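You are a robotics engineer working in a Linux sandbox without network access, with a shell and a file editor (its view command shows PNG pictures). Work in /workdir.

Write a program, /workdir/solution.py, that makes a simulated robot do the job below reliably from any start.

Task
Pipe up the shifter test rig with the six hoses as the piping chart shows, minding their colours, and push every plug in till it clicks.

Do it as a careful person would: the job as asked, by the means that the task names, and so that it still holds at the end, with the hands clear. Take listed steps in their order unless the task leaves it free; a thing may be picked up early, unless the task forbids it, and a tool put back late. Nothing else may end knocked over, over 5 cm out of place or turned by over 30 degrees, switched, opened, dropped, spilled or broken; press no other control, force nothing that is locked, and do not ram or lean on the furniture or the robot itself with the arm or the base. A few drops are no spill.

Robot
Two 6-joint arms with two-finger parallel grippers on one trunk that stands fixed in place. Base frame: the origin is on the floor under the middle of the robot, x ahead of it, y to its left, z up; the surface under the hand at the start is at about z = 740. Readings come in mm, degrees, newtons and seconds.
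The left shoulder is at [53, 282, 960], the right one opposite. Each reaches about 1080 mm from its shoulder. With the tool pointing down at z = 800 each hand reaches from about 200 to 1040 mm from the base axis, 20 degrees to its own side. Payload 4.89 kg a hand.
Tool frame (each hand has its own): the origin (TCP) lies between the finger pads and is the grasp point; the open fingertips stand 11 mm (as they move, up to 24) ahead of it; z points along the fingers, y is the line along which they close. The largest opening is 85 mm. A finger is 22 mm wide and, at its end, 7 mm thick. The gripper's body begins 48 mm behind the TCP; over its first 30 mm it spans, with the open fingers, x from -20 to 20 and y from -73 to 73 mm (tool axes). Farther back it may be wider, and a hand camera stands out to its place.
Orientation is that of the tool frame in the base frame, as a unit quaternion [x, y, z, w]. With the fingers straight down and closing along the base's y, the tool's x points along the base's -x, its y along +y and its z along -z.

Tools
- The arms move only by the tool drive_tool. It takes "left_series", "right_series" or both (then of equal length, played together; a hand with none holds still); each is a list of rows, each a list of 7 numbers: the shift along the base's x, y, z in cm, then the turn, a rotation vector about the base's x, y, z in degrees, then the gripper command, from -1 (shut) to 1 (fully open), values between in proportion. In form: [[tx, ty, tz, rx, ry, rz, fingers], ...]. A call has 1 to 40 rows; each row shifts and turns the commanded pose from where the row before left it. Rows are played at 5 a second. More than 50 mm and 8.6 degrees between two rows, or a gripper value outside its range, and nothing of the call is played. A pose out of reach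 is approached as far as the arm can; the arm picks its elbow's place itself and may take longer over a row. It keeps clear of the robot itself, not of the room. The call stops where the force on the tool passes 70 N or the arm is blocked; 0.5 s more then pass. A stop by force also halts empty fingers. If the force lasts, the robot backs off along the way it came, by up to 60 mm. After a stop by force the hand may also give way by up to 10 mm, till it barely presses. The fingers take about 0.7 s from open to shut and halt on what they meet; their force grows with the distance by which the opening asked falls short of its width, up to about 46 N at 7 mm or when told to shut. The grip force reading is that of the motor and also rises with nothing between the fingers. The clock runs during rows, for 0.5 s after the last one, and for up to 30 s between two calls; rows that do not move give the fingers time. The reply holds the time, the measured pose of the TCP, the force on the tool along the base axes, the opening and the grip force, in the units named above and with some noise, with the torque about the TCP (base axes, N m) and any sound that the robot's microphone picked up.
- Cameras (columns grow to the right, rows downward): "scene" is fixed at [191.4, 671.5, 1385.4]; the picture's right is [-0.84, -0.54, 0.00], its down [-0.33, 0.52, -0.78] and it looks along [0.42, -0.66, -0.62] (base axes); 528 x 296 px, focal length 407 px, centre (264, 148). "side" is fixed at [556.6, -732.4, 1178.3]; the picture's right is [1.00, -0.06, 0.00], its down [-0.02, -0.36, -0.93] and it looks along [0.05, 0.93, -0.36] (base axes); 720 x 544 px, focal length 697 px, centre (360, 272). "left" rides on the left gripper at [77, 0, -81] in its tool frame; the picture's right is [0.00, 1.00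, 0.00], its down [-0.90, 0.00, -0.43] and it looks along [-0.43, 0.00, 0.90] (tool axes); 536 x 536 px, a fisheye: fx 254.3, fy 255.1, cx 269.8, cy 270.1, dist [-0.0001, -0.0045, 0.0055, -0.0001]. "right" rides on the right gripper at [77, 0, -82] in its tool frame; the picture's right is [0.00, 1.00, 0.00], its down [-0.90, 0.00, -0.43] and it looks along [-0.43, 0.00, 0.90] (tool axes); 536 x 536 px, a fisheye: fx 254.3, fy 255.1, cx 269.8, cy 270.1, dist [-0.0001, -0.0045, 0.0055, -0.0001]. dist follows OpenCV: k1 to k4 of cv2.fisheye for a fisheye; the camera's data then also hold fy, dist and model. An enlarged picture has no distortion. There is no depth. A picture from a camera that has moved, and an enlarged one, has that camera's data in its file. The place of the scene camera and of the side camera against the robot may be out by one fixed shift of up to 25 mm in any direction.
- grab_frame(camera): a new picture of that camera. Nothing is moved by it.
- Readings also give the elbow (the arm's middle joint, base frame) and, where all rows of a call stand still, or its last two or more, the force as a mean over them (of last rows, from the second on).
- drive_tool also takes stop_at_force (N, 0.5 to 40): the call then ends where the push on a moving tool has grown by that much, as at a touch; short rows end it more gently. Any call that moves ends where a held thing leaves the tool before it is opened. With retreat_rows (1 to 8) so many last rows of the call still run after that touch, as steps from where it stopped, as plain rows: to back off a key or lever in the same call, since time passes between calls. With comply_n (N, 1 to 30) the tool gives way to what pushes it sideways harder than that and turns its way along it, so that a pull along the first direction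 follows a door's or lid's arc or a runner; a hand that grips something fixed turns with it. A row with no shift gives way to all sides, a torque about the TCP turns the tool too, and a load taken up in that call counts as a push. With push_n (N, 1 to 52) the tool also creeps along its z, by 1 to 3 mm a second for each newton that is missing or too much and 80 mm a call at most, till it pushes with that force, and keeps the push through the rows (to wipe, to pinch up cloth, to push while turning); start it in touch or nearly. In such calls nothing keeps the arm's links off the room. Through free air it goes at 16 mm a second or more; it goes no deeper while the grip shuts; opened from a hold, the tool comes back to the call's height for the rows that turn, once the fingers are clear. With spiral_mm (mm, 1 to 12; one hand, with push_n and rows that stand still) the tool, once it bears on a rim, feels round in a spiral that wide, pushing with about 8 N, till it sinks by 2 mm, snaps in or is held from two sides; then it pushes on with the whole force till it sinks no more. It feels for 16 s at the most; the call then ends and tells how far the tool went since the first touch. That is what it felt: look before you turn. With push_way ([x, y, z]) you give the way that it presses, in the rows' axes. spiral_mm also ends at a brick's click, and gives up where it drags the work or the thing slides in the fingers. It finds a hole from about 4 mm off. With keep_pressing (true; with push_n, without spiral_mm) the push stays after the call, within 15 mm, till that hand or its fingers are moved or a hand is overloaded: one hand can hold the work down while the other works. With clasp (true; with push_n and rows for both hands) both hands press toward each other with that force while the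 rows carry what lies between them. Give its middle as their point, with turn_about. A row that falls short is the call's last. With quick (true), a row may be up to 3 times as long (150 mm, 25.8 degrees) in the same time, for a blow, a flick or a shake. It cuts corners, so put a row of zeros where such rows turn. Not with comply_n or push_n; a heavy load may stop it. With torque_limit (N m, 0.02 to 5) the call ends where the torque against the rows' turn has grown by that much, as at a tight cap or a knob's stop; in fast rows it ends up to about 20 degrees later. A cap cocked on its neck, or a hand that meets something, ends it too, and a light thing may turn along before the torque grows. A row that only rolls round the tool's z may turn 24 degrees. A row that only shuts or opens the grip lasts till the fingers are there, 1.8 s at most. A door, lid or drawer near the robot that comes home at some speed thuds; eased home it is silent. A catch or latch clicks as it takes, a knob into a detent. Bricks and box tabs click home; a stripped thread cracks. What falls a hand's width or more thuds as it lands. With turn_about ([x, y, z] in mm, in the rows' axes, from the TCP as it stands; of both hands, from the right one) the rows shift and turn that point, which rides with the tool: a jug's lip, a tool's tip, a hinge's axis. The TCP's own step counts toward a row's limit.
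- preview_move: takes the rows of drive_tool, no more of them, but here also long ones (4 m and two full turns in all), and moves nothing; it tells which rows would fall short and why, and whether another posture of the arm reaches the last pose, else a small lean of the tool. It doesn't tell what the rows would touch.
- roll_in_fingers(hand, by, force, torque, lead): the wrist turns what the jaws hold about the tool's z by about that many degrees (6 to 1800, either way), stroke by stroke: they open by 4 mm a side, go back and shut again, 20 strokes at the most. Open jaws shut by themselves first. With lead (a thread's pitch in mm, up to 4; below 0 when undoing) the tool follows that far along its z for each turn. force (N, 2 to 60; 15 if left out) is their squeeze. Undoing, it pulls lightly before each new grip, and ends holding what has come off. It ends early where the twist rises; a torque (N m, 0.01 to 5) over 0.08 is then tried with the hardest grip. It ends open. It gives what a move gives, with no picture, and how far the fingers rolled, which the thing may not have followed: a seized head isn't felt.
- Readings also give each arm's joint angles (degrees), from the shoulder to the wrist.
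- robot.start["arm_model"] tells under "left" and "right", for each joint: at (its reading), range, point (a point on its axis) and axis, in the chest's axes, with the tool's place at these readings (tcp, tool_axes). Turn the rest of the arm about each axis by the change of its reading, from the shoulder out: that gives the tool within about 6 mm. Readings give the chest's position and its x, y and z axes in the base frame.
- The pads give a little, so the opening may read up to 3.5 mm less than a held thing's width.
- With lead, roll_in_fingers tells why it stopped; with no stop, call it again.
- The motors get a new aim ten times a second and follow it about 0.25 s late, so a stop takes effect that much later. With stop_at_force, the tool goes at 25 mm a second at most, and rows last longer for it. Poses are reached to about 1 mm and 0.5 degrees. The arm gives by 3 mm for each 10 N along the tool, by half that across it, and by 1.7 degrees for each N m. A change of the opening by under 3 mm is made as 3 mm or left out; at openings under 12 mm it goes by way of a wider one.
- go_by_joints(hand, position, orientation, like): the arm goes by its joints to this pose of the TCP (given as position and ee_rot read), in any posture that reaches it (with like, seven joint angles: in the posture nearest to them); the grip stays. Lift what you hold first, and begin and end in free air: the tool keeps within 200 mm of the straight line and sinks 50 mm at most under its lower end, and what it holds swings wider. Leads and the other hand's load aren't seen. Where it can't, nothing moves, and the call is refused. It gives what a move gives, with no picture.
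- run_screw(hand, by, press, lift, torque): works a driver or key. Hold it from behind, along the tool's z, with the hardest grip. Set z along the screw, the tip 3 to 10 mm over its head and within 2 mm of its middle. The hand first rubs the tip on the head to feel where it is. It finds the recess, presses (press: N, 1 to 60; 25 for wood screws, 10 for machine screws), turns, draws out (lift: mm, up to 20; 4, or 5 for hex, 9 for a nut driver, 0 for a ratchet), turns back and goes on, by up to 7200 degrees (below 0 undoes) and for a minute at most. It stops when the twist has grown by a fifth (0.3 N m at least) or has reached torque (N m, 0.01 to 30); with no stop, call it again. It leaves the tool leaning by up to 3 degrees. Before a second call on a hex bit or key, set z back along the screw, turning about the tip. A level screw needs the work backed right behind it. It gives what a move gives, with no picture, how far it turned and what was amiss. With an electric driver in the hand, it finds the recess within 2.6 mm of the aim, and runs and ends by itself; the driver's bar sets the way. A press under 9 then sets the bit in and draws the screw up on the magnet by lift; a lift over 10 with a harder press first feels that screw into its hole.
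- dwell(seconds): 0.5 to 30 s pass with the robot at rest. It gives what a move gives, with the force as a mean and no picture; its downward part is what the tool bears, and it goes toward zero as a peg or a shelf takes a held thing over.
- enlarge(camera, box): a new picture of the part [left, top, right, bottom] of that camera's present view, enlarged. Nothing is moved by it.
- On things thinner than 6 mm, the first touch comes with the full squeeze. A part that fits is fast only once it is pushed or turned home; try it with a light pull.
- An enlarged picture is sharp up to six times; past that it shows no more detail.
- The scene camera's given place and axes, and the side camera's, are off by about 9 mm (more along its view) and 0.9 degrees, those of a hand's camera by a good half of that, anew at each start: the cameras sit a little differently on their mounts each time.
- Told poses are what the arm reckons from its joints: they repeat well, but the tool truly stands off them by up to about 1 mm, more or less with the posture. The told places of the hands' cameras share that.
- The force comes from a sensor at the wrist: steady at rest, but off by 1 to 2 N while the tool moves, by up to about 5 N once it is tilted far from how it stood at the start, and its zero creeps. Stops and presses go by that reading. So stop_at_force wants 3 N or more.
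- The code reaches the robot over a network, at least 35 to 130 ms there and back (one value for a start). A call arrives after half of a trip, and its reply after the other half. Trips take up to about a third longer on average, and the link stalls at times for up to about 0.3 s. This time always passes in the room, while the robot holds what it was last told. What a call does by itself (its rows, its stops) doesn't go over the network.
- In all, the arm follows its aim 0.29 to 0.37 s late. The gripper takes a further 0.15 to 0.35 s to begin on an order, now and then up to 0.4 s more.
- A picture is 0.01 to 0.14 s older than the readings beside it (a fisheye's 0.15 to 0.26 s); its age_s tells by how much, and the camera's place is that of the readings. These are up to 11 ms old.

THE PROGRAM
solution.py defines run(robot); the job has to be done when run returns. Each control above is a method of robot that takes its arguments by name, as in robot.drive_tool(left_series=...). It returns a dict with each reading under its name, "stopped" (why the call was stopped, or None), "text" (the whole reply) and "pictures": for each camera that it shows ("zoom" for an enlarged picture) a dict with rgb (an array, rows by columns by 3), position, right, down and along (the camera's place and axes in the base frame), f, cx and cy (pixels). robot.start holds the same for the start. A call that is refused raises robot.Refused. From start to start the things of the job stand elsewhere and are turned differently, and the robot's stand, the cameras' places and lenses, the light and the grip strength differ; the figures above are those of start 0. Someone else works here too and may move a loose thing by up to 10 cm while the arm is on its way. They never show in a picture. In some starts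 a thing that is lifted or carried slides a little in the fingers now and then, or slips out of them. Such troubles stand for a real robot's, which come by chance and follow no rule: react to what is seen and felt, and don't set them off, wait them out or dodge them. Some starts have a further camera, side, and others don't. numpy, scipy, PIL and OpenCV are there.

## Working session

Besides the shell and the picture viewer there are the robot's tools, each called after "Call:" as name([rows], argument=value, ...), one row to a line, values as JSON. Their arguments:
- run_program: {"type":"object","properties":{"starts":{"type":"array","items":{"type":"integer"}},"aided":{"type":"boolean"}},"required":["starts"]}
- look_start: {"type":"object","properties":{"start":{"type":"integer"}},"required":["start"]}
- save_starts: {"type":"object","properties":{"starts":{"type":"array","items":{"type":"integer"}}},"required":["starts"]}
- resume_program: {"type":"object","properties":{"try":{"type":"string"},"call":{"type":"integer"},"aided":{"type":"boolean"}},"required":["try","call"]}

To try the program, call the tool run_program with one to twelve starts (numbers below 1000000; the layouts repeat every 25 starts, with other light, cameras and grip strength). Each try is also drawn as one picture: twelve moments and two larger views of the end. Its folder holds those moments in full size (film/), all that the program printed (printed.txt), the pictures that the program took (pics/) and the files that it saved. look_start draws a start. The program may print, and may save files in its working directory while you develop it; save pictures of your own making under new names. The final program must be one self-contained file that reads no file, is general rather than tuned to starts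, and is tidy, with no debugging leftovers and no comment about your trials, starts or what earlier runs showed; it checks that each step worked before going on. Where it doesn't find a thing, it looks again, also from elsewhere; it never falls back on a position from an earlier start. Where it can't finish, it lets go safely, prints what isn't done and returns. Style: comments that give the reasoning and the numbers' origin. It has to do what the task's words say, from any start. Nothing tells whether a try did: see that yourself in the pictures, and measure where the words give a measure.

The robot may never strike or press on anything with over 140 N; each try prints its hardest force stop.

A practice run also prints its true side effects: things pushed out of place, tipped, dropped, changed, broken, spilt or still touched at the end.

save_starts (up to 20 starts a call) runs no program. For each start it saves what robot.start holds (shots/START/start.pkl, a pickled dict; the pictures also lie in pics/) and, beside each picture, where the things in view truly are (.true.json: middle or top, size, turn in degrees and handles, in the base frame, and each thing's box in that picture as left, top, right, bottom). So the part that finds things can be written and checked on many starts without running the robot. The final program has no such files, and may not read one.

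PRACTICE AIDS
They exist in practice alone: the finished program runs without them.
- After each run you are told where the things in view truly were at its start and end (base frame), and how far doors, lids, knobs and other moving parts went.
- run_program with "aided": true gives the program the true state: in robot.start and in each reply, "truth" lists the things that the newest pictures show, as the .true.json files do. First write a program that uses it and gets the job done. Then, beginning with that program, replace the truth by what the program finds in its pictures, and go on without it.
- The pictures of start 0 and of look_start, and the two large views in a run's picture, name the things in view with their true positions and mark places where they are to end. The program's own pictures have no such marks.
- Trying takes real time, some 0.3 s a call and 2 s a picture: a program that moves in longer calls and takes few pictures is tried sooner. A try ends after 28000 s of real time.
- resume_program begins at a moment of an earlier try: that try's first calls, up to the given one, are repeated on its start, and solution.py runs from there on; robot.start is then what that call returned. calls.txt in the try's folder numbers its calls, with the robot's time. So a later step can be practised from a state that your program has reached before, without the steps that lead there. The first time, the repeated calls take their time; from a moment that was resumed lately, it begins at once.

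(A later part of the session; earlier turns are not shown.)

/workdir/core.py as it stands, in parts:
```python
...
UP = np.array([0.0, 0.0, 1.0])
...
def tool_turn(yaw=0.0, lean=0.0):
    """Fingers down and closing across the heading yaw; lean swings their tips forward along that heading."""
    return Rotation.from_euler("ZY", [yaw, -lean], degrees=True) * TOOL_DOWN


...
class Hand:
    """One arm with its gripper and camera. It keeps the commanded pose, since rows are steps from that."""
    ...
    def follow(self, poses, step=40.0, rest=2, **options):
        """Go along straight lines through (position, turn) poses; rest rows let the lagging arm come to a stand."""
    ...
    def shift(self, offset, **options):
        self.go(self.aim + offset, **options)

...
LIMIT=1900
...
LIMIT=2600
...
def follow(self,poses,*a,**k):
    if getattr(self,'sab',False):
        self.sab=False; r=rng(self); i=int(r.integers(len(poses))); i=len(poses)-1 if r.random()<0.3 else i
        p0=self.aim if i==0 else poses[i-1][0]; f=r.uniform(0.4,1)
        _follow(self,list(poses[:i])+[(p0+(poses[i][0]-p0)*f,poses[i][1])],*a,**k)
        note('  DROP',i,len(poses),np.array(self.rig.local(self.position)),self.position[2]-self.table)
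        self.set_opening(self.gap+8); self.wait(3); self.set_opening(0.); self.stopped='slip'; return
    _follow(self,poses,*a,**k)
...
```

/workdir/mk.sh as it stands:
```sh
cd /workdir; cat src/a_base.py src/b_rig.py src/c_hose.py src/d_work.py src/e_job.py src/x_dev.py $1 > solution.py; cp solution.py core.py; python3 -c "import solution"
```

Call:
run_program(starts=[140,29,27,115,103,108,116,119])

```text
start 140: the program ran to its end; ended at 2375 s after 1076 calls; force stops 0; side effects: none; picture: runs/028_start140/film.png
truly, at the start (base frame, mm): blue hose middle [602.0, 87.0, 743.0]; blue hose plug middle [701.0, 105.0, 747.0], turned -95.0 degrees; blue hose plug middle [696.0, 53.0, 747.0], turned -95.0 degrees; blue hose middle [547.0, -137.0, 743.0]; blue hose plug middle [645.0, -144.0, 747.0], turned -109.0 degrees; blue hose plug middle [635.0, -189.0, 747.0], turned -108.0 degrees; red hose middle [583.0, 238.0, 751.0]; red hose plug middle [680.0, 213.0, 747.0], turned -121.0 degrees; red hose plug middle [653.0, 169.0, 747.0], turned -121.0 degrees; red hose middle [551.0, -94.0, 746.0]; red hose plug middle [637.0, -51.0, 747.0], turned -77.0 degrees; red hose plug middle [648.0, -76.0, 748.0], turned -67.0 degrees; yellow hose middle [506.0, 210.0, 743.0]; yellow hose plug middle [572.0, 285.0, 747.0], turned -56.0 degrees; yellow hose plug middle [601.0, 242.0, 747.0], turned -56.0 degrees; yellow hose middle [506.0, -248.0, 743.0]
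truly, at the end (base frame, mm): blue hose middle [630.0, 61.0, 769.0]; blue hose plug middle [725.0, 103.0, 785.0], turned -90.0 degrees; blue hose plug middle [725.0, 18.0, 785.0], turned -90.0 degrees; blue hose middle [630.0, -66.0, 772.0]; blue hose plug middle [725.0, -24.0, 785.0], turned -90.0 degrees; blue hose plug middle [725.0, -109.0, 785.0], turned -90.0 degrees; red hose middle [630.0, 163.0, 777.0]; red hose plug middle [725.0, 193.0, 785.0], turned -90.0 degrees; red hose plug middle [725.0, 143.0, 785.0], turned -90.0 degrees; red hose middle [634.0, -136.0, 768.0]; red hose plug middle [725.0, -69.0, 785.0], turned -89.0 degrees; red hose plug middle [725.0, -199.0, 785.0], turned -90.0 degrees; yellow hose middle [641.0, 156.0, 774.0]; yellow hose plug middle [725.0, 253.0, 785.0], turned -89.0 degrees; yellow hose plug middle [725.0, 63.0, 785.0], turned -91.0 degrees; yellow hose middle [633.0, -198.0, 769.0]
All twelve plugs are home.

start 29: the program ran to its end; ended at 1595 s after 798 calls; force stops 0; side effects: none; picture: runs/028_start29/film.png
truly, at the start (base frame, mm): blue hose middle [585.0, 60.0, 743.0]; blue hose plug middle [681.0, 90.0, 747.0], turned -87.0 degrees; blue hose plug middle [683.0, 38.0, 747.0], turned -87.0 degrees; blue hose middle [468.0, -81.0, 744.0]; blue hose plug middle [566.0, -59.0, 748.0], turned -93.0 degrees; blue hose plug middle [564.0, -111.0, 747.0], turned -93.0 degrees; red hose middle [486.0, 134.0, 743.0]; red hose plug middle [581.0, 167.0, 747.0], turned -86.0 degrees; red hose plug middle [585.0, 115.0, 747.0], turned -86.0 degrees; red hose middle [595.0, -47.0, 743.0]; red hose plug middle [690.0, -15.0, 747.0], turned -86.0 degrees; red hose plug middle [694.0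, -67.0, 747.0], turned -86.0 degrees; yellow hose middle [610.0, 223.0, 743.0]; yellow hose plug middle [704.0, 260.0, 747.0], turned -84.0 degrees; yellow hose plug middle [710.0, 208.0, 747.0], turned -84.0 degrees; yellow hose middle [550.0, -344.0, 743.0]
truly, at the end (base frame, mm): blue hose middle [631.0, 62.0, 767.0]; blue hose plug middle [725.0, 103.0, 785.0], turned -90.0 degrees; blue hose plug middle [725.0, 18.0, 785.0], turned -90.0 degrees; blue hose middle [631.0, -66.0, 767.0]; blue hose plug middle [725.0, -24.0, 785.0], turned -89.0 degrees; blue hose plug middle [725.0, -109.0, 785.0], turned -90.0 degrees; red hose middle [629.0, 167.0, 771.0]; red hose plug middle [725.0, 193.0, 785.0], turned -89.0 degrees; red hose plug middle [725.0, 143.0, 785.0], turned -90.0 degrees; red hose middle [633.0, -134.0, 769.0]; red hose plug middle [725.0, -69.0, 785.0], turned -89.0 degrees; red hose plug middle [725.0, -199.0, 785.0], turned -89.0 degrees; yellow hose middle [641.0, 158.0, 769.0]; yellow hose plug middle [725.0, 253.0, 785.0], turned -90.0 degrees; yellow hose plug middle [725.0, 63.0, 785.0], turned -91.0 degrees; yellow hose middle [632.0, -203.0, 768.0]
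All twelve plugs are home.

start 27: the program ran to its end; ended at 2248 s after 1135 calls; force stops 1, the hardest at 105 N; side effects: none; picture: runs/028_start27/film.png
truly, at the start (base frame, mm): blue hose middle [651.0, 123.0, 743.0]; blue hose plug middle [751.0, 113.0, 747.0], turned -111.0 degrees; blue hose plug middle [732.0, 64.0, 747.0], turned -111.0 degrees; blue hose middle [594.0, -103.0, 743.0]; blue hose plug middle [693.0, -85.0, 747.0], turned -95.0 degrees; blue hose plug middle [689.0, -137.0, 747.0], turned -95.0 degrees; red hose middle [668.0, 263.0, 743.0]; red hose plug middle [765.0, 236.0, 747.0], turned -120.0 degrees; red hose plug middle [738.0, 192.0, 747.0], turned -120.0 degrees; red hose middle [561.0, 51.0, 743.0]; red hose plug middle [661.0, 39.0, 747.0], turned -112.0 degrees; red hose plug middle [642.0, -9.0, 747.0], turned -112.0 degrees; yellow hose middle [677.0, 367.0, 743.0]; yellow hose plug middle [772.0, 401.0, 747.0], turned -85.0 degrees; yellow hose plug middle [776.0, 349.0, 747.0], turned -85.0 degrees; yellow hose middle [709.0, -336.0, 743.0]
truly, at the end (base frame, mm): blue hose middle [681.0, 111.0, 770.0]; blue hose plug middle [775.0, 153.0, 784.0], turned -90.0 degrees; blue hose plug middle [775.0, 68.0, 785.0], turned -90.0 degrees; blue hose middle [681.0, -14.0, 769.0]; blue hose plug middle [775.0, 26.0, 785.0], turned -90.0 degrees; blue hose plug middle [775.0, -59.0, 785.0], turned -90.0 degrees; red hose middle [689.0, 270.0, 769.0]; red hose plug middle [618.0, 246.0, 747.0], turned 119.0 degrees; red hose plug middle [775.0, 193.0, 786.0], turned -91.0 degrees; red hose middle [683.0, -84.0, 771.0]; red hose plug middle [775.0, -19.0, 785.0], turned -89.0 degrees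; red hose plug middle [775.0, -149.0, 785.0], turned -90.0 degrees; yellow hose middle [691.0, 207.0, 771.0]; yellow hose plug middle [775.0, 303.0, 785.0], turned -89.0 degrees; yellow hose plug middle [775.0, 113.0, 785.0], turned -91.0 degrees; yellow hose middle [681.0, -153.0, 772.0]
Not done: no plug is home in gate cylinder OUT.

start 115: the program ran to its end; ended at 1801 s after 823 calls; force stops 0; side effects: none; picture: runs/028_start115/film.png
truly, at the start (base frame, mm): blue hose middle [602.0, 87.0, 743.0]; blue hose plug middle [701.0, 105.0, 747.0], turned -95.0 degrees; blue hose plug middle [696.0, 53.0, 747.0], turned -95.0 degrees; blue hose middle [547.0, -137.0, 743.0]; blue hose plug middle [645.0, -144.0, 747.0], turned -109.0 degrees; blue hose plug middle [635.0, -189.0, 747.0], turned -108.0 degrees; red hose middle [583.0, 238.0, 751.0]; red hose plug middle [680.0, 213.0, 747.0], turned -121.0 degrees; red hose plug middle [653.0, 169.0, 747.0], turned -121.0 degrees; red hose middle [551.0, -94.0, 746.0]; red hose plug middle [637.0, -51.0, 747.0], turned -77.0 degrees; red hose plug middle [648.0, -76.0, 748.0], turned -67.0 degrees; yellow hose middle [506.0, 210.0, 743.0]; yellow hose plug middle [572.0, 285.0, 747.0], turned -56.0 degrees; yellow hose plug middle [601.0, 242.0, 747.0], turned -56.0 degrees; yellow hose middle [506.0, -248.0, 743.0]
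truly, at the end (base frame, mm): blue hose middle [631.0, 59.0, 770.0]; blue hose plug middle [725.0, 18.0, 785.0], turned 90.0 degrees; blue hose plug middle [725.0, 103.0, 785.0], turned 89.0 degrees; blue hose middle [633.0, -62.0, 762.0]; blue hose plug middle [725.0, -24.0, 785.0], turned -90.0 degrees; blue hose plug middle [725.0, -109.0, 785.0], turned -90.0 degrees; red hose middle [630.0, 164.0, 777.0]; red hose plug middle [725.0, 193.0, 785.0], turned -90.0 degrees; red hose plug middle [725.0, 143.0, 785.0], turned -89.0 degrees; red hose middle [634.0, -134.0, 767.0]; red hose plug middle [725.0, -69.0, 785.0], turned -90.0 degrees; red hose plug middle [725.0, -199.0, 784.0], turned -90.0 degrees; yellow hose middle [640.0, 157.0, 775.0]; yellow hose plug middle [725.0, 253.0, 785.0], turned -90.0 degrees; yellow hose plug middle [725.0, 63.0, 785.0], turned -91.0 degrees; yellow hose middle [632.0, -201.0, 767.0]
All twelve plugs are home.

start 103: the program ran to its end; ended at 1330 s after 678 calls; force stops 1, the hardest at 105 N; side effects: none; picture: runs/028_start103/film.png
truly, at the start (base frame, mm): blue hose middle [607.0, 115.0, 743.0]; blue hose plug middle [708.0, 116.0, 747.0], turned -104.0 degrees; blue hose plug middle [696.0, 66.0, 747.0], turned -104.0 degrees; blue hose middle [539.0, -184.0, 743.0]; blue hose plug middle [619.0, -123.0, 747.0], turned -68.0 degrees; blue hose plug middle [639.0, -171.0, 747.0], turned -68.0 degrees; red hose middle [604.0, 189.0, 743.0]; red hose plug middle [702.0, 211.0, 747.0], turned -92.0 degrees; red hose plug middle [700.0, 159.0, 747.0], turned -92.0 degrees; red hose middle [596.0, -30.0, 743.0]; red hose plug middle [697.0, -31.0, 747.0], turned -105.0 degrees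; red hose plug middle [683.0, -81.0, 747.0], turned -105.0 degrees; yellow hose middle [539.0, 317.0, 743.0]; yellow hose plug middle [640.0, 320.0, 747.0], turned -103.0 degrees; yellow hose plug middle [628.0, 269.0, 747.0], turned -103.0 degrees; yellow hose middle [591.0, -330.0, 743.0]
truly, at the end (base frame, mm): blue hose middle [631.0, 62.0, 766.0]; blue hose plug middle [725.0, 103.0, 785.0], turned -90.0 degrees; blue hose plug middle [725.0, 18.0, 785.0], turned -90.0 degrees; blue hose middle [631.0, -63.0, 766.0]; blue hose plug middle [725.0, -24.0, 785.0], turned -90.0 degrees; blue hose plug middle [725.0, -109.0, 785.0], turned -90.0 degrees; red hose middle [630.0, 162.0, 769.0]; red hose plug middle [725.0, 193.0, 784.0], turned -90.0 degrees; red hose plug middle [725.0, 143.0, 785.0], turned -89.0 degrees; red hose middle [633.0, -133.0, 769.0]; red hose plug middle [725.0, -69.0, 785.0], turned -89.0 degrees; red hose plug middle [725.0, -199.0, 785.0], turned -90.0 degrees; yellow hose middle [642.0, 156.0, 770.0]; yellow hose plug middle [725.0, 253.0, 785.0], turned -89.0 degrees; yellow hose plug middle [725.0, 63.0, 785.0], turned -91.0 degrees; yellow hose middle [632.0, -203.0, 770.0]
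All twelve plugs are home.

start 108: the program ran to its end; ended at 1337 s after 661 calls; force stops 0; side effects: none; picture: runs/028_start108/film.png
truly, at the start (base frame, mm): blue hose middle [550.0, 101.0, 743.0]; blue hose plug middle [644.0, 65.0, 747.0], turned -126.0 degrees; blue hose plug middle [614.0, 23.0, 747.0], turned -126.0 degrees; blue hose middle [621.0, -158.0, 743.0]; blue hose plug middle [717.0, -129.0, 747.0], turned -89.0 degrees; blue hose plug middle [718.0, -181.0, 747.0], turned -89.0 degrees; red hose middle [616.0, 99.0, 751.0]; red hose plug middle [677.0, 178.0, 747.0], turned -53.0 degrees; red hose plug middle [708.0, 136.0, 747.0], turned -53.0 degrees; red hose middle [514.0, -9.0, 743.0]; red hose plug middle [612.0, -33.0, 747.0], turned -119.0 degrees; red hose plug middle [586.0, -79.0, 747.0], turned -119.0 degrees; yellow hose middle [616.0, 245.0, 743.0]; yellow hose plug middle [705.0, 292.0, 747.0], turned -77.0 degrees; yellow hose plug middle [717.0, 241.0, 747.0], turned -77.0 degrees; yellow hose middle [565.0, -290.0, 743.0]
truly, at the end (base frame, mm): blue hose middle [631.0, 62.0, 769.0]; blue hose plug middle [725.0, 103.0, 785.0], turned -90.0 degrees; blue hose plug middle [725.0, 18.0, 785.0], turned -90.0 degrees; blue hose middle [631.0, -66.0, 766.0]; blue hose plug middle [725.0, -24.0, 785.0], turned -90.0 degrees; blue hose plug middle [725.0, -109.0, 785.0], turned -90.0 degrees; red hose middle [629.0, 166.0, 780.0]; red hose plug middle [725.0, 193.0, 785.0], turned -91.0 degrees; red hose plug middle [725.0, 143.0, 785.0], turned -90.0 degrees; red hose middle [632.0, -134.0, 768.0]; red hose plug middle [724.0, -69.0, 785.0], turned -89.0 degrees; red hose plug middle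 [725.0, -199.0, 785.0], turned -91.0 degrees; yellow hose middle [640.0, 159.0, 774.0]; yellow hose plug middle [725.0, 253.0, 785.0], turned -90.0 degrees; yellow hose plug middle [725.0, 63.0, 785.0], turned -91.0 degrees; yellow hose middle [632.0, -204.0, 770.0]
All twelve plugs are home.

start 116: the program ran to its end; ended at 1396 s after 702 calls; force stops 0; side effects: none; picture: runs/028_start116/film.png
truly, at the start (base frame, mm): blue hose middle [586.0, 78.0, 746.0]; blue hose plug middle [684.0, 69.0, 748.0], turned -111.0 degrees; blue hose plug middle [672.0, 24.0, 747.0], turned -108.0 degrees; blue hose middle [503.0, -148.0, 743.0]; blue hose plug middle [603.0, -135.0, 747.0], turned -98.0 degrees; blue hose plug middle [596.0, -186.0, 747.0], turned -98.0 degrees; red hose middle [589.0, 149.0, 746.0]; red hose plug middle [674.0, 204.0, 747.0], turned -71.0 degrees; red hose plug middle [689.0, 156.0, 747.0], turned -72.0 degrees; red hose middle [577.0, -47.0, 743.0]; red hose plug middle [673.0, -17.0, 747.0], turned -88.0 degrees; red hose plug middle [675.0, -69.0, 747.0], turned -88.0 degrees; yellow hose middle [650.0, 376.0, 743.0]; yellow hose plug middle [746.0, 347.0, 747.0], turned -122.0 degrees; yellow hose plug middle [719.0, 303.0, 747.0], turned -122.0 degrees; yellow hose middle [502.0, -275.0, 743.0]
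truly, at the end (base frame, mm): blue hose middle [632.0, 58.0, 766.0]; blue hose plug middle [725.0, 103.0, 785.0], turned -91.0 degrees; blue hose plug middle [725.0, 18.0, 785.0], turned -90.0 degrees; blue hose middle [631.0, -65.0, 766.0]; blue hose plug middle [725.0, -24.0, 785.0], turned -90.0 degrees; blue hose plug middle [725.0, -109.0, 785.0], turned -90.0 degrees; red hose middle [629.0, 164.0, 777.0]; red hose plug middle [725.0, 143.0, 785.0], turned 90.0 degrees; red hose plug middle [725.0, 193.0, 785.0], turned 90.0 degrees; red hose middle [633.0, -134.0, 768.0]; red hose plug middle [725.0, -69.0, 785.0], turned -89.0 degrees; red hose plug middle [725.0, -199.0, 785.0], turned -91.0 degrees; yellow hose middle [641.0, 158.0, 770.0]; yellow hose plug middle [725.0, 253.0, 785.0], turned -90.0 degrees; yellow hose plug middle [725.0, 63.0, 785.0], turned -91.0 degrees; yellow hose middle [632.0, -201.0, 770.0]
All twelve plugs are home.

start 119: the program ran to its end; ended at 1536 s after 749 calls; force stops 0; side effects: none; picture: runs/028_start119/film.png
truly, at the start (base frame, mm): blue hose middle [612.0, 94.0, 743.0]; blue hose plug middle [674.0, 174.0, 747.0], turned -53.0 degrees; blue hose plug middle [705.0, 132.0, 747.0], turned -53.0 degrees; blue hose middle [557.0, -61.0, 746.0]; blue hose plug middle [640.0, -112.0, 748.0], turned 64.0 degrees; blue hose plug middle [612.0, -135.0, 749.0], turned 27.0 degrees; red hose middle [494.0, 225.0, 743.0]; red hose plug middle [594.0, 214.0, 747.0], turned -111.0 degrees; red hose plug middle [575.0, 166.0, 747.0], turned -111.0 degrees; red hose middle [542.0, -55.0, 750.0]; red hose plug middle [598.0, 29.0, 749.0], turned -45.0 degrees; red hose plug middle [631.0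, -9.0, 749.0], turned -50.0 degrees; yellow hose middle [486.0, 319.0, 743.0]; yellow hose plug middle [587.0, 325.0, 747.0], turned -102.0 degrees; yellow hose plug middle [576.0, 274.0, 747.0], turned -102.0 degrees; yellow hose middle [609.0, -214.0, 743.0]
truly, at the end (base frame, mm): blue hose middle [631.0, 110.0, 766.0]; blue hose plug middle [725.0, 153.0, 785.0], turned -90.0 degrees; blue hose plug middle [725.0, 68.0, 785.0], turned -90.0 degrees; blue hose middle [631.0, -13.0, 767.0]; blue hose plug middle [725.0, 26.0, 785.0], turned -90.0 degrees; blue hose plug middle [725.0, -59.0, 785.0], turned -90.0 degrees; red hose middle [629.0, 213.0, 774.0]; red hose plug middle [725.0, 243.0, 785.0], turned -90.0 degrees; red hose plug middle [725.0, 193.0, 785.0], turned -90.0 degrees; red hose middle [634.0, -81.0, 769.0]; red hose plug middle [725.0, -19.0, 785.0], turned -90.0 degrees; red hose plug middle [725.0, -149.0, 785.0], turned -90.0 degrees; yellow hose middle [640.0, 211.0, 772.0]; yellow hose plug middle [725.0, 303.0, 785.0], turned -90.0 degrees; yellow hose plug middle [725.0, 113.0, 785.0], turned -91.0 degrees; yellow hose middle [632.0, -153.0, 770.0]
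All twelve plugs are home.
```

```bash
cd /workdir; grep -n -B8 -A6 WATCH runs/028_start103/log.txt | cut -c1-260; echo ------; grep -n -B8 -A6 WATCH runs/028_start27/log.txt | cut -c1-260
```

```text
1-   0 rough [738.  -6. 784.] 0.0 0.7
2-  16 table [np.float64(739.7), np.float64(739.9)]
3-  31 calibrated left 739.7 [734.9  -3.5 783.7] -0.1 [ 3.  -2.1 -6.5] 0.1 [7, 7, 5, 4, 5]
4:  49 WATCH right [ 333.7 -201.2  765. ] yaw -0.1 F [1.5 0.  1.4] stopped in row 13 (right hand): the force on the tool passed its limit at 105 N (the readings are from after the stop); the commanded pose is now the measured one  ['shift222', 'go219', 'follow
5-  56 table [np.float64(739.6), np.float64(739.8), np.float64(741.0)]
6-  71 calibrated right 739.6 [735.   -2.7 783.6] 0.0 [ 2.7 -0.8 -2.6] 0.2 [7, 6, 6, 4, 5]
7-  75   pic 1 map
8-  75   hoses [('r', None, 78), ('y', None, 76), ('b', None, 77), ('b', None, -40), ('b', None, -13)]
9-  81   pic 2 map
10-  81   hoses [('r', None, 78), ('r', None, 80), ('y', None, 76), ('b', None, 79), ('b', None, -9)]
--
343-1195 connect yellow -146 -256 empty [-256]
344-1197   pic 49 map
345-1197   hoses [('y', -146, 80)]
346-1197   can take yellow [  58.1 -247.4] -30.0 0.000 True
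347-1205   plug [ 651.3 -234.5    7.5] -30.3 rise 1.0 share 1.0
348-1210   lowered [ 651.8 -235.1  765.1] aim-err [-0.1  0.4  0.5] F [ 1.1 -1.4 -0.1] gap 22.3  
349-1212   shut [ 651.8 -235.1  765.1] aim-err [-0.1  0.4  0.5] F [ 1.2 -1.4  0. ] gap 13.9  
350-1215   DROP 0 3 [  83.5 -232.5] 86.3
351:1216 WATCH right [ 651.6 -235.1  826. ] yaw -30.1 F [ 0.9 -0.9 -0.6] None thud ['carry1007', 'follow1420', 'set_opening238', 'wait225', 'drive199']
352-1219   carried [ 651.6 -235.2  826. ] aim-err [ 0.1  0.5 -0.1] F [ 0.9 -0.8 -0.6] gap 0.0 slip 
353-1219   laid down [ 651.6 -235.2  826. ] aim-err [ 0.1  0.5 -0.1] F [ 0.9 -0.8 -0.6] gap 0.0 slip 
354-1222 connect yellow -146 -256 empty [-256]
355-1224   pic 50 map
356-1224   hoses [('y', -146, 81)]
357-1224   can take yellow [  34.8 -241.4] -20.0 0.000 False
------
723-2197   shut [627.2 236.6 764.5] aim-err [0. 0. 0.] F [ 0.   0.6 -0.1] gap 3.3  
724-2206   dragged [629.6 260.4 766.6] aim-err [-0.1  0.2  0.1] F [-0.7  0.7 -0. ] gap 3.3  
725-2209 checkpoint {21: 'blue', 106: 'blue', 66: 'yellow', 256: 'yellow', 146: 'red', -21: 'blue', -106: 'blue', -66: 'red', -196: 'red', -146: 'yellow', -256: 'yellow'}
726-2209 connect blue -21 -106 empty []
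727-2209 checkpoint {21: 'blue', 106: 'blue', 66: 'yellow', 256: 'yellow', 146: 'red', -21: 'blue', -106: 'blue', -66: 'red', -196: 'red', -146: 'yellow', -256: 'yellow'}
728-2209 connect red -66 -196 empty []
729-2209 checkpoint {21: 'blue', 106: 'blue', 66: 'yellow', 256: 'yellow', 146: 'red', -21: 'blue', -106: 'blue', -66: 'red', -196: 'red', -146: 'yellow', -256: 'yellow'}
730-2209 connect yellow -146 -256 empty []
731:2212 WATCH left [602.5 294.2 903.9] yaw -15.6 F [13.9 -6.5 -9.5] stopped in row 4 (left hand): the force on the tool passed its limit at 105 N (the readings are from after the stop); the commanded pose is now the measured one  ['park1106', 'go219', 'follow
732-2215   seat yellow -256 [ 1.3 -0.  -0.   0.1 -0. ] 1.0
733-2217   seat red -196 [ 0.9  0.1  0.  -0.1 -0. ] 1.0
734-2219   seat yellow -146 [ 0.8 -0.1  0.   0.4  0. ] 1.0
735-2220   seat blue -106 [ 1.  -0.  -0.   0.1 -0. ] 0.9
736-2222   seat red -66 [ 0.5 -0.1  0.   0.8  0. ] 1.0
737-2224   seat blue -21 [ 0.4  0.2 -0.   0.2 -0. ] 0.9
```

```bash
cd /workdir && sh lg.sh 028_start27 x | cut -c1-260; sh lg.sh 028_start140 | cut -c1-4000
```

```text
== runs/028_start27
rough0.7 cal0.0[6,7,5,4,5] cal0.1[6,6,6,4,5] 
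75 Tr-1 
121 Tb-1 
165 Tb1 DROP 
208 Tr1 LOWERED(15.9 st7) 
255 Ty1 DROP 
298 Ty-1 
339 b21/2: (209,44,0) INHAND[-0.0, 3.5, 0.0],0.6 ok 
396 b21/1: (66,196,50) INHAND[-0.7, 3.2, 0.3],0.6 ok 
442 y66/2: (260,320,-10) DROP 
488 y66/2: 
497 Ty1 LOWERED(15.9 st7) HIGH DRAGGED(2.7 ) 
561 y66/2: (283,250,-30)!c0.021,True DROP 
604 y66/2: (103,257,50) DROP 
632 y66/2: 
641 Ty1 HIGH DROP 
700 y66/2: (261,294,-10) DROP 
744 y66/2: 
754 Ty1 HIGH DROP 
819 y66/2: (266,255,-30) ok 
878 y66/1: (185,270,90) INHAND[-3.1, 1.7, 1.2],0.8 ok 
930 r146/2: (270,152,-20) INHAND[0.1, 2.3, -0.1],0.8 e6.1 P35 P46 P45* S0.3 
990 r146/1: (13,244,20)!c0.075,False FREE p3.7 LOWERED(15.9 st6) 
1005 r146/1: (13,243,20)!c0.028,False FREE p4.2 
1033 r146/1: (57,239,40)!c0.093,True FREE p2.9 
1064 r146/1: (26,159,-10) DROP 
1093 r146/1: (46,92,-40) LOWERED(22.5 st6) 
1110 r146/1: (57,126,-20)!c0.205,True FREE p2.0 DROP DRAGGED(3.9 slip) 
1143 r146/1: (43,95,-40)!c0.030,True LOWERED(21.6 st7) 
1161 r146/1: (41,98,-40)!c0.031,False FREE p0.5 LOWERED(15.9 st5) 
1177 r146/1: (40,97,-40)!c0.046,False FREE p1.4 LOWERED(15.6 st5) 
1193 r146/1: (41,97,-40)!c0.029,False FREE p1.8 LOWERED(15.6 st6) 
1207 r146/1: (52,127,-20)!c0.487,True FREE p2.0 LOWERED(15.6 st6) 
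1224 b-21/2: (262,-193,0) DROP 
1269 b-21/2: 
1278 Tb-1 HIGH 
1340 b-21/2: (276,-126,20)!c0.236,True FREE LOWERED(16.5 st7) 
1374 b-21/2: (279,-182,0) ok 
1431 b-21/1: (210,-222,-100) ok 
1482 r-66/2: (264,-41,0) INHAND[-2.4, -0.1, 0.1],0.9 ok 
1539 r-66/1: (59,-241,-50) ok 
1583 y-146/2: (261,-328,0) DROP 
1611 y-146/2: (260,-333,-10) e6.2 P35 P35* S0.3 
1670 y-146/1: (177,-335,-90) ok S..?0.0@196 pic78seat S0.?0.0@196 pic79seat S8.1?0.0@196 pic80seat S0.8 
1753 r146/1: (54,128,-20)!c0.277,True FREE p1.4 BELOW6.0,1.05 LOWERED(15.6 st6) 
1767 r146/1: (51,127,-20)!c0.564,True FREE p2.3 LOWERED(15.9 st5) 
1783 r146/1: (41,97,-40)!c0.045,False FREE p0.6 LOWERED(15.6 st5) 
1798 r146/1: (55,128,-20)!c0.103,True FREE p2.4 DROP DRAGGED(3.9 slip) 
1838 r146/1: (42,93,-40)!c0.007,True LOWERED(21.6 st7) 
1855 r146/1: (49,126,-20)!c0.697,True FREE p1.2 LOWERED(15.9 st7) 
1870 r146/1: (54,128,-20)!c0.205,True FREE p2.0 LOWERED(15.9 st6) 
1886 r146/1: (40,96,-40)!c0.043,False FREE p0.6 LOWERED(15.6 st5) 
1901 r146/1: (40,94,-40)!c0.004,True LOWERED(21.6 st7) 
1919 r146/1: (37,97,-40)!c0.032,False FREE p1.6 LOWERED(15.9 st5) 
1933 r146/1: (38,96,-40)!c0.033,False FREE p2.6 LOWERED(15.9 st6) 
1949 r146/1: (55,129,-20) pic93unseen S..?0.0@196 pic94seat S0.?0.0@196 pic95seat S0.?0.0@196 pic96seat S0.8 
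1990 r146/1: (51,127,-20)!c0.277,True FREE p1.0 LOWERED(15.9 st7) 
2004 r146/1: (51,127,-20)!c0.277,True FREE p2.0 LOWERED(15.9 st7) 
2020 r146/1: (55,128,-20) r7.0,s0.3 pic100unseen 
2030 r146/1: (38,96,-40)!c0.041,False FREE p0.6 LOWERED(16.5 st4) 
2047 r146/1: (39,95,-40)!c0.009,True LOWERED(22.5 st7) 
2064 r146/1: (36,97,-40)!c0.043,False FREE p1.5 LOWERED(15.9 st5) 
2080 r146/1: (53,127,-20)!c0.072,True FREE p2.4 
2107 r146/1: (49,102,-40)!c0.025,False FREE p0.5 LOWERED(15.9 st6) 
2122 r146/1: (49,102,-40)!c0.056,False FREE p1.2 LOWERED(15.9 st5) 
2136 r146/1: (48,100,-40)!c0.017,False FREE p2.4 LOWERED(15.9 st5) 
2151 r146/1: (48,100,-40)!c0.020,False FREE p3.2 LOWERED(15.6 st7) 
2180 r146/1: (92,82,-50)!c0.116,True FREE p2.6 LOWERED(15.9 st7) WF [13.9 -6.5 -9.5] st4): the force on the tool passed its limit at 105 N (the readings are from after the stop); the commanded pose is now the measured one  S..?0.0@196 pic110seat S0.?0.0@196 pi
2244 Not done: no plug is home in gate cylinder OUT.
== runs/028_start140
rough0.7 cal0.1[7,6,5,4,5] cal0.1[7,5,6,4,5] | 76 Ty-1 | 114 Ty1 HIGH | 166 Tb-1 p0.7 | 210 Tr1 DROP | 244 Tr1 | 274 Tb1 DROP | 320 b21/2: (260,25,-10) ok | 379 b21/1: (60,186,50) ok | 423 y66/2: (226,267,-20) e0.1 e-2.4 ok | 487 y66/1: (172,271,90) DROP | 524 y66/1: (26,173,10) ok pic26seat | 569 r146/2: (276,128,-30) ok | 625 r146/1: (208,335,100) ok | 676 b-21/2: | 681 Tb-1 HIGH | 728 b-21/2: | 731 Tb-1 HIGH | 777 b-21/2: | 781 Tb-1 HIGH | 828 b-21/2: (267,-168,0)!c1.572,True FREE p1.2 DROP | 860 b-21/2: | 863 Tb-1 p0.2 HIGH DROP DRAGGED(4.4 slip) | 919 b-21/2: | 923 Tb-1 HIGH DROP | 953 b-21/2: | 956 Tb-1 HIGH DROP DRAGGED(4.0 slip) | 990 b-21/2: (463,-271,-180) FREE DROP DRAGGED(1.1 slip) | 1025 b-21/2: | 1028 Tb-1 BELOW-3.5,0.69 HIGH DROP DRAGGED(4.4 slip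) | 1084 b-21/2: (263,-228,-10) DROP | 1113 b-21/2: (261,-193,0)!c0.185,True FREE p5.8 LOWERED(16.1 st6) | 1130 b-21/2: (261,-193,0)!c0.185,True FREE p5.8 | 1161 r-66/2: | 1164 Tr-1 HIGH | 1213 r-66/2: (259,-22,10) ok | 1269 r-66/1: (34,-206,-30) ok | 1309 y-146/2: | 1311 Ty-1 p0.6 HIGH DRAGGED(4.0 st35) | 1357 y-146/2: | 1360 Ty-1 p0.6 LOWERED(16.1 st6) | 1377 y-146/2: | 1380 Ty-1 p1.0 LOWERED(16.5 st6) | 1398 y-146/2: (213,-318,0) DROP | 1427 y-146/2: | 1430 Ty-1 p0.5 LOWERED(15.6 st6) | 1447 y-146/2: | 1450 Ty-1 p0.6 HIGH | 1493 y-146/2: | 1497 Ty-1 p0.2 HIGH DROP | 1532 y-146/2: (259,-380,-30)!c1.728,True FREE p0.4 BELOW3.5,0.82 | 1564 y-146/2: | 1567 Ty-1 p0.6 BELOW3.5,0.72 LOWERED(15.6 st7) HIGH | 1614 y-146/2: | 1617 Ty-1 p0.8 HIGH DRAGGED(4.0 st33) | 1662 y-146/2: | 1665 Ty-1 p0.4 LOWERED(15.6 st7) HIGH | 1710 y-146/2: (216,-379,0) DROP S0.?0.0@-256 pic77seat S0.?0.0@-256 pic78seat S0.?0.0@-256 pic79seat S0.9 S0.?0.0@-146 pic80seat S0.?0.0@-146 pic81seat S0.?0.0@-146 pic82seat S0.2?0.1@-106 pic83seat S0.?0.0@-106 pic84seat S-0.?0.0@-106 pic85seat S0.5 S0.5?0.1@-21 pic86seat S0.?0.0@-21 pic87seat S0.?0.0@-21 pic88seat S.. | 1798 b-21/2: (289,-244,10) DROP | 1834 b-21/2: | 1842 Tb-1 HIGH | 1891 Ty-1 p0.4 DROP | 1924 b-21/2: (263,-163,0) DROP WF [-1. -0. 0.3] None thud  | 1956 b-21/2: (153,-114,0) INHAND[-1.8, -1.5, -4.2],0.8 e3.9 P34* S0.3 | 2003 b-21/1: (216,-233,-100) ok | 2056 y-146/2: | 2064 Ty-1 p0.3 | 2098 y-146/2: | 2108 Ty-1 p0.3 HIGH DROP DRAGGED(4.0 slip) | 2159 y-146/2: | 2168 Ty-1 p0.4 LOWERED(16.1 st7) HIGH | 2214 y-146/2: (217,-327,0) DROP | 2242 y-146/2: (218,-297,10) e4.9 P41 P41* S0.3 | 2299 y-146/1: (142,-320,-90) ok S..
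2372 All twelve plugs are home.
```

```bash
cd /workdir && sed -n 20,42p runs/028_start103/calls.txt | tr '\n' ';'; echo; grep WATCH runs/028_start103/log.txt | head -1; grep -h WATCH runs/0*/log.txt | grep -v thud | cut -c1-330; echo; for f in runs/0{16,19,20,21,27,28}*/log.txt; do grep -h " table " $f | sed 's/np.float64//g; s/.*table//' | tr '\n' ' '; echo; done | sort | awk '{printf "%s | ", $0}'
```

```text
20 33.0 s drive_tool;21 36.1 s drive_tool;22 38.6 s drive_tool;23 40.6 s drive_tool;24 43.8 s drive_tool;25 44.7 s drive_tool;26 46.4 s drive_tool;27 49.6 s drive_tool;28 51.0 s drive_tool;29 52.6 s drive_tool;30 55.5 s drive_tool;31 56.5 s drive_tool;32 57.8 s drive_tool;33 60.8 s drive_tool;34 60.8 s enlarge;35 63.4 s drive_tool;36 63.5 s enlarge;37 66.9 s drive_tool;38 66.9 s enlarge;39 69.5 s drive_tool;40 69.6 s enlarge;41 71.8 s drive_tool;42 71.9 s enlarge;
  49 WATCH right [ 333.7 -201.2  765. ] yaw -0.1 F [1.5 0.  1.4] stopped in row 13 (right hand): the force on the tool passed its limit at 105 N (the readings are from after the stop); the commanded pose is now the measured one  ['shift222', 'go219', 'follow1421', 'follow216', 'drive199']
 409 WATCH left [764.   17.5 810.3] yaw -0.2 F [-56.    7.9  16.3] None  ['push_home957', 'shift218', 'go215', 'follow212', 'drive195']
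 816 WATCH right [ 812.4 -117.5  800.6] yaw 0.3 F [-67.   -8.6  14. ] None  ['shift218', 'go215', 'follow1333', 'follow212', 'drive195']
1620 WATCH right [ 763.5 -208.8  800.5] yaw -0.8 F [-65.3  -7.9  13.2] None  ['shift218', 'go215', 'follow1333', 'follow212', 'drive195']
1840 WATCH left [765.  301.4 809.7] yaw -0.2 F [-57.8   3.4  13.6] None  ['shift218', 'go215', 'follow1333', 'follow212', 'drive195']
 430 WATCH left [763.8 -82.1 801.7] yaw -1.0 F [-62.2  13.1  14. ] None  ['shift218', 'go215', 'follow1333', 'follow212', 'drive195']
 914 WATCH right [ 763.7 -159.   803. ] yaw 0.4 F [-58.8  -6.2   9.7] None  ['shift218', 'go215', 'follow1333', 'follow212', 'drive195']
1204 WATCH left [766.6 303.4 804.4] yaw -0.9 F [-66.    1.5   9.2] None  ['shift218', 'go215', 'follow1373', 'follow212', 'drive195']
1071 WATCH right [ 710.9 -258.   798.1] yaw -0.3 F [-64.5  -3.4  12.6] None  ['shift218', 'go215', 'follow1373', 'follow212', 'drive195']
1400 WATCH right [ 764.4 -309.3  801.1] yaw 0.0 F [-58.   -5.   10.8] None  ['shift218', 'go215', 'follow1373', 'follow212', 'drive195']
 638 WATCH left [714.7 142.2 810.9] yaw -1.8 F [-66.1   5.6  17.5] None  ['push_home1021', 'shift222', 'go219', 'follow216', 'drive199']
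  49 WATCH right [ 333.7 -201.2  765. ] yaw -0.1 F [1.5 0.  1.4] stopped in row 13 (right hand): the force on the tool passed its limit at 105 N (the readings are from after the stop); the commanded pose is now the measured one  ['shift222', 'go219', 'follow1421', 'follow216', 'drive199']
 865 WATCH right [716.3 -70.3 802. ] yaw 2.3 F [-56.2 -10.8  12.4] None  ['shift222', 'go219', 'follow1421', 'follow216', 'drive199']
2212 WATCH left [602.5 294.2 903.9] yaw -15.6 F [13.9 -6.5 -9.5] stopped in row 4 (left hand): the force on the tool passed its limit at 105 N (the readings are from after the stop); the commanded pose is now the measured one  ['park1106', 'go219', 'follow1421', 'follow216', 'drive199']

 [(739.5), (739.6)]  [(739.5), (739.5)]  |  [(739.6), (739.6)]  [(739.6), (739.8)]  |  [(739.6), (739.6)]  [(739.8), (740.0)]  |  [(739.6), (739.8)]  [(739.9), (740.1)]  |  [(739.6), (739.8)]  [(740.0), (740.1)]  |  [(739.6), (739.9)]  [(739.7), (740.0)]  |  [(739.7), (739.8)]  [(739.5), (739.5)]  |  [(739.7), (739.8)]  [(739.5), (739.6)]  |  [(739.7), (739.8)]  [(739.5), (739.6)]  |  [(739.7), (739.8)]  [(739.7), (739.8)]  |  [(739.7), (739.8)]  [(740.4), (740.4)]  |  [(739.7), (739.9)]  [(739.3), (739.6)]  |  [(739.7), (739.9)]  [(739.6), (739.8), (741.0)]  |  [(739.8), (739.8)]  [(739.8), (739.8)]  |  [(739.8), (739.8)]  [(739.9), (740.0)]  |  [(739.8), (739.8)]  [(739.9), (740.1)]  |  [(739.8), (739.8)]  [(740.0), (740.1)]  |  [(739.8), (739.9)]  [(739.7), (739.9)]  |  [(739.8), (739.9)]  [(739.8), (739.9)]  |  [(739.8), (740.0)]  [(739.5), (739.7)]  |  [(739.8), (740.0)]  [(739.9), (739.9)]  |  [(739.8), (740.0)]  [(739.9), (740.1)]  |  [(739.9), (739.9)]  [(739.8), (739.8)]  |  [(739.9), (739.9)]  [(739.8), (739.9)]  |  [(739.9), (739.9)]  [(739.9), (739.9)]  |  [(739.9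), (739.9)]  [(740.0), (740.1)]  |  [(739.9), (740.0)]  [(739.7), (739.8)]  |  [(739.9), (740.0)]  [(739.8), (739.9)]  |  [(739.9), (740.0)]  [(739.9), (740.0)]  |  [(739.9), (740.1)]  [(739.7), (740.0)]  |  [(739.9), (740.1)]  [(739.8), (740.1)]  |  [(739.9), (740.2)]  [(739.8), (739.9)]  |  [(739.9), (740.2)]  [(740.1), (740.2)]  |  [(740.0), (740.0)]  [(739.6), (739.8)]  |  [(740.0), (740.0)]  [(740.0), (740.0)]  |  [(740.0), (740.1)]  [(739.6), (739.8)]  |  [(740.0), (740.1)]  [(739.7), (739.7)]  |  [(740.0), (740.1)]  [(739.9), (740.2)]  |  [(740.0), (740.2)]  [(739.3), (739.5)]  |  [(740.0), (740.2)]  [(740.0), (740.0)]  |  [(740.0), (740.2)]  [(740.1), (740.3)]  |  [(740.1), (740.1)]  [(739.4), (739.8)]  |  [(740.2), (740.2)]  [(739.7), (739.8)]  |  [(740.2), (740.3)]  [(739.8), (740.0)]  |  [(740.2), (740.3)]  [(739.8), (740.1)]  |  [(740.3), (740.3)]  [(740.2), (740.3)]  | 
```

```bash
cd /workdir && cat > src/x_touch.py <<'P'

def run(robot):
    global LIMIT; LIMIT=1e9
    robot.start['pictures']={s:robot.grab_frame(camera=s)['pictures'][s] for s in ('left','right')}
    h=Hand(robot,'right'); h.opening=0.0; r=np.random.default_rng(1)
    h.shift(-50*UP,step=2,rest=0,stop_at_force=4); print('repeat',h.position,h.stopped)
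    h.shift(25*UP,rest=0)
    for name,opening,lean,n in (('flat shut',0.0,0,250),('lean shut',0.0,-8,150),('flat open',16.0,0,150)):
        h.opening=opening; Z=[]; bad=[]
        for i in range(n):
            p=np.array([333+r.uniform(-15,25),-201+r.uniform(-30,30),770+r.uniform(0,3)])
            h.follow([(h.aim+3*UP,None),(p,tool_turn(0,lean))],rest=1)
            h.shift(-16*UP,step=2,rest=0,stop_at_force=4)
            if h.stopped and 'limit' in h.stopped: bad.append(h.stopped[55:95])
            else: Z.append(h.position[2])
        print(name,'z',np.percentile(Z,[0,10,50,90,100]).round(2),len(bad),bad)
    h.shift(100*UP)
P
sh mk.sh src/x_touch.py
```

```text
(no output)
```

Call:
resume_program(try="028_start103", call=26)

```text
start 103: the program ran to its end; ended at 1797 s after 1105 calls; force stops 7, the hardest at 99 N; side effects: none; picture: runs/029_start103/film.png
truly, at the start (base frame, mm): blue hose middle [607.0, 115.0, 743.0]; blue hose plug middle [708.0, 116.0, 747.0], turned -104.0 degrees; blue hose plug middle [696.0, 66.0, 747.0], turned -104.0 degrees; blue hose middle [539.0, -184.0, 743.0]; blue hose plug middle [619.0, -123.0, 747.0], turned -68.0 degrees; blue hose plug middle [639.0, -171.0, 747.0], turned -68.0 degrees; red hose middle [604.0, 189.0, 743.0]; red hose plug middle [702.0, 211.0, 747.0], turned -92.0 degrees; red hose plug middle [700.0, 159.0, 747.0], turned -92.0 degrees; red hose middle [596.0, -30.0, 743.0]; red hose plug middle [697.0, -31.0, 747.0], turned -105.0 degrees; red hose plug middle [683.0, -81.0, 747.0], turned -105.0 degrees; yellow hose middle [539.0, 317.0, 743.0]; yellow hose plug middle [640.0, 320.0, 747.0], turned -103.0 degrees; yellow hose plug middle [628.0, 269.0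, 747.0], turned -103.0 degrees; yellow hose middle [591.0, -330.0, 743.0]
truly, at the end (base frame, mm): blue hose middle [607.0, 115.0, 743.0]; blue hose plug middle [708.0, 116.0, 747.0], turned -104.0 degrees; blue hose plug middle [696.0, 66.0, 747.0], turned -104.0 degrees; blue hose middle [539.0, -184.0, 743.0]; blue hose plug middle [619.0, -123.0, 747.0], turned -68.0 degrees; blue hose plug middle [639.0, -171.0, 747.0], turned -68.0 degrees; red hose middle [604.0, 189.0, 743.0]; red hose plug middle [702.0, 211.0, 747.0], turned -92.0 degrees; red hose plug middle [700.0, 159.0, 747.0], turned -92.0 degrees; red hose middle [596.0, -30.0, 743.0]; red hose plug middle [697.0, -31.0, 747.0], turned -105.0 degrees; red hose plug middle [683.0, -81.0, 747.0], turned -105.0 degrees; yellow hose middle [539.0, 317.0, 743.0]; yellow hose plug middle [640.0, 320.0, 747.0], turned -103.0 degrees; yellow hose plug middle [628.0, 269.0, 747.0], turned -103.0 degrees; yellow hose middle [591.0, -330.0, 743.0]
repeat [ 333.5 -201.1  763.7] stopped in row 13 (right hand): the force on the tool changed by as much as was asked; the commanded pose now lies on the row's line, as far along as the tool got
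flat shut z [763.6 763.7 763.8 763.9 764.2] 4 ['ssed its limit at 99 N (the readings are', 'ssed its limit at 91 N (the readings are', 'ssed its limit at 93 N (the readings are', 'ssed its limit at 70 N (the readings are']
lean shut z [764.7 764.9 765.1 765.2 765.4] 0 []
flat open z [763.9 764.  764.1 764.3 764.4] 0 []
```

```bash
cd /workdir; cut -c1-330 runs/029_start103/log.txt; sed -n '530p;830p' runs/029_start103/calls.txt
```

```text
 137 WATCH right [ 317.8 -191.3  765.1] yaw -0.2 F [-2.9 -2.2 -1.3] stopped in row 8 (right hand): the force on the tool passed its limit at 99 N (the readings are from after the stop); the commanded pose is now the measured one  ['run1418', 'shift222', 'go219', 'follow216', 'drive199']
 137 WATCH right [ 318.3 -190.6  764. ] yaw -0.2 F [ 0.   0.3 -0.5] stopped in row 1 (right hand): the force on the tool passed its limit at 89 N (the readings are from after the stop); the commanded pose is now the measured one  ['_run_code88', '<module>74', 'run1417', 'follow216', 'drive199']
 355 WATCH right [ 343.4 -193.9  763.6] yaw 0.2 F [-5.8 -2.2 25.8] stopped in row 6 (right hand): the force on the tool passed its limit at 91 N (the readings are from after the stop); the commanded pose is now the measured one  ['run1418', 'shift222', 'go219', 'follow216', 'drive199']
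 420 WATCH right [ 325.7 -216.9  763.9] yaw -0.1 F [ 0.8  0.7 -0.6] stopped in row 7 (right hand): the force on the tool passed its limit at 93 N (the readings are from after the stop); the commanded pose is now the measured one  ['run1418', 'shift222', 'go219', 'follow216', 'drive199']
 424 WATCH right [ 338.9 -202.1  763.8] yaw -0.1 F [-34.2  -9.2  96.1] stopped in row 7 (right hand): the force on the tool changed by as much as was asked; the commanded pose now lies on the row's line, as far along as the tool got  ['run1418', 'shift222', 'go219', 'follow216', 'drive199']
 424 WATCH right [ 338.4 -202.3  764.2] yaw -0.2 F [-0.6 -0.6 -0.1] stopped in row 1 (right hand): the force on the tool passed its limit at 99 N (the readings are from after the stop); the commanded pose is now the measured one  ['_run_code88', '<module>74', 'run1417', 'follow216', 'drive199']
 719 WATCH right [ 335.8 -230.9  764.5] yaw 0.0 F [ 2.1  0.1 -0.2] stopped in row 6 (right hand): the force on the tool passed its limit at 70 N (the readings are from after the stop); the commanded pose is now the measured one  ['run1418', 'shift222', 'go219', 'follow216', 'drive199']
1756 WATCH right [ 325.3 -227.7  765.3] yaw 0.0 F [ 2.4 -0.7  1.7] stopped in row 1 (right hand): the force on the tool passed its limit at 70 N (the readings are from after the stop); the commanded pose is now the measured one  ['_run_code88', '<module>74', 'run1417', 'follow216', 'drive199']
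530 856.9 s drive_tool
830 1318.9 s drive_tool
```

```bash
cd /workdir && cat > src/x_touch.py <<'P'

def run(robot):
    global LIMIT; LIMIT=1e9
    robot.start['pictures']={s:robot.grab_frame(camera=s)['pictures'][s] for s in ('left','right')}
    h=Hand(robot,'right'); h.opening=0.0; r=np.random.default_rng(2)
    for name,opening,lean,n in (('lean8 shut',0.0,-8,450),('lean2 open',16.0,-2,450),('flat open',16.0,0,300)):
        h.opening=opening; Z=[]; bad=[]
        def chk():
            if h.stopped and 'limit' in h.stopped: bad.append(h.stopped.split('limit at ')[1][:5])
        for i in range(n):
            p=np.array([333+r.uniform(-15,25),-201+r.uniform(-30,30),768+r.uniform(0,2)])
            h.follow([(h.aim+3*UP,None),(p,tool_turn(0,lean))],rest=1); chk()
            h.shift(-12*UP,step=2,rest=0,stop_at_force=4); chk()
            Z.append(h.position[2])
        print(name,'z',np.percentile(Z,[0,10,50,90,100]).round(2),len(bad),bad)
    h.shift(100*UP)
P
sh mk.sh src/x_touch.py; awk '$2>=2195 && $2<=2213' runs/028_start27/calls.txt
```

```text
1098 2195.8 s drive_tool
1099 2197.5 s drive_tool
1100 2200.0 s drive_tool
1101 2206.8 s drive_tool
1102 2208.3 s drive_tool
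1103 2209.7 s drive_tool
1104 2212.0 s drive_tool
```

Call:
resume_program(try="028_start103", call=26)

```text
start 103: the program ran to its end; ended at 3503 s after 2403 calls; force stops 1, the hardest at 70 N; side effects: none; picture: runs/030_start103/film.png
truly, at the start (base frame, mm): blue hose middle [607.0, 115.0, 743.0]; blue hose plug middle [708.0, 116.0, 747.0], turned -104.0 degrees; blue hose plug middle [696.0, 66.0, 747.0], turned -104.0 degrees; blue hose middle [539.0, -184.0, 743.0]; blue hose plug middle [619.0, -123.0, 747.0], turned -68.0 degrees; blue hose plug middle [639.0, -171.0, 747.0], turned -68.0 degrees; red hose middle [604.0, 189.0, 743.0]; red hose plug middle [702.0, 211.0, 747.0], turned -92.0 degrees; red hose plug middle [700.0, 159.0, 747.0], turned -92.0 degrees; red hose middle [596.0, -30.0, 743.0]; red hose plug middle [697.0, -31.0, 747.0], turned -105.0 degrees; red hose plug middle [683.0, -81.0, 747.0], turned -105.0 degrees; yellow hose middle [539.0, 317.0, 743.0]; yellow hose plug middle [640.0, 320.0, 747.0], turned -103.0 degrees; yellow hose plug middle [628.0, 269.0, 747.0], turned -103.0 degrees; yellow hose middle [591.0, -330.0, 743.0]
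truly, at the end (base frame, mm): blue hose middle [607.0, 115.0, 743.0]; blue hose plug middle [708.0, 116.0, 747.0], turned -104.0 degrees; blue hose plug middle [696.0, 66.0, 747.0], turned -104.0 degrees; blue hose middle [539.0, -184.0, 743.0]; blue hose plug middle [619.0, -123.0, 747.0], turned -68.0 degrees; blue hose plug middle [639.0, -171.0, 747.0], turned -68.0 degrees; red hose middle [604.0, 189.0, 743.0]; red hose plug middle [702.0, 211.0, 747.0], turned -92.0 degrees; red hose plug middle [700.0, 159.0, 747.0], turned -92.0 degrees; red hose middle [596.0, -30.0, 743.0]; red hose plug middle [697.0, -31.0, 747.0], turned -105.0 degrees; red hose plug middle [683.0, -81.0, 747.0], turned -105.0 degrees; yellow hose middle [539.0, 317.0, 743.0]; yellow hose plug middle [640.0, 320.0, 747.0], turned -103.0 degrees; yellow hose plug middle [628.0, 269.0, 747.0], turned -103.0 degrees; yellow hose middle [591.0, -330.0, 743.0]
lean8 shut z [764.7 764.9 765.1 765.2 765.4] 0 []
lean2 open z [764.2 764.4 764.5 764.7 764.8] 0 []
flat open z [763.9 764.  764.1 764.3 764.8] 1 ['70 N ']
```

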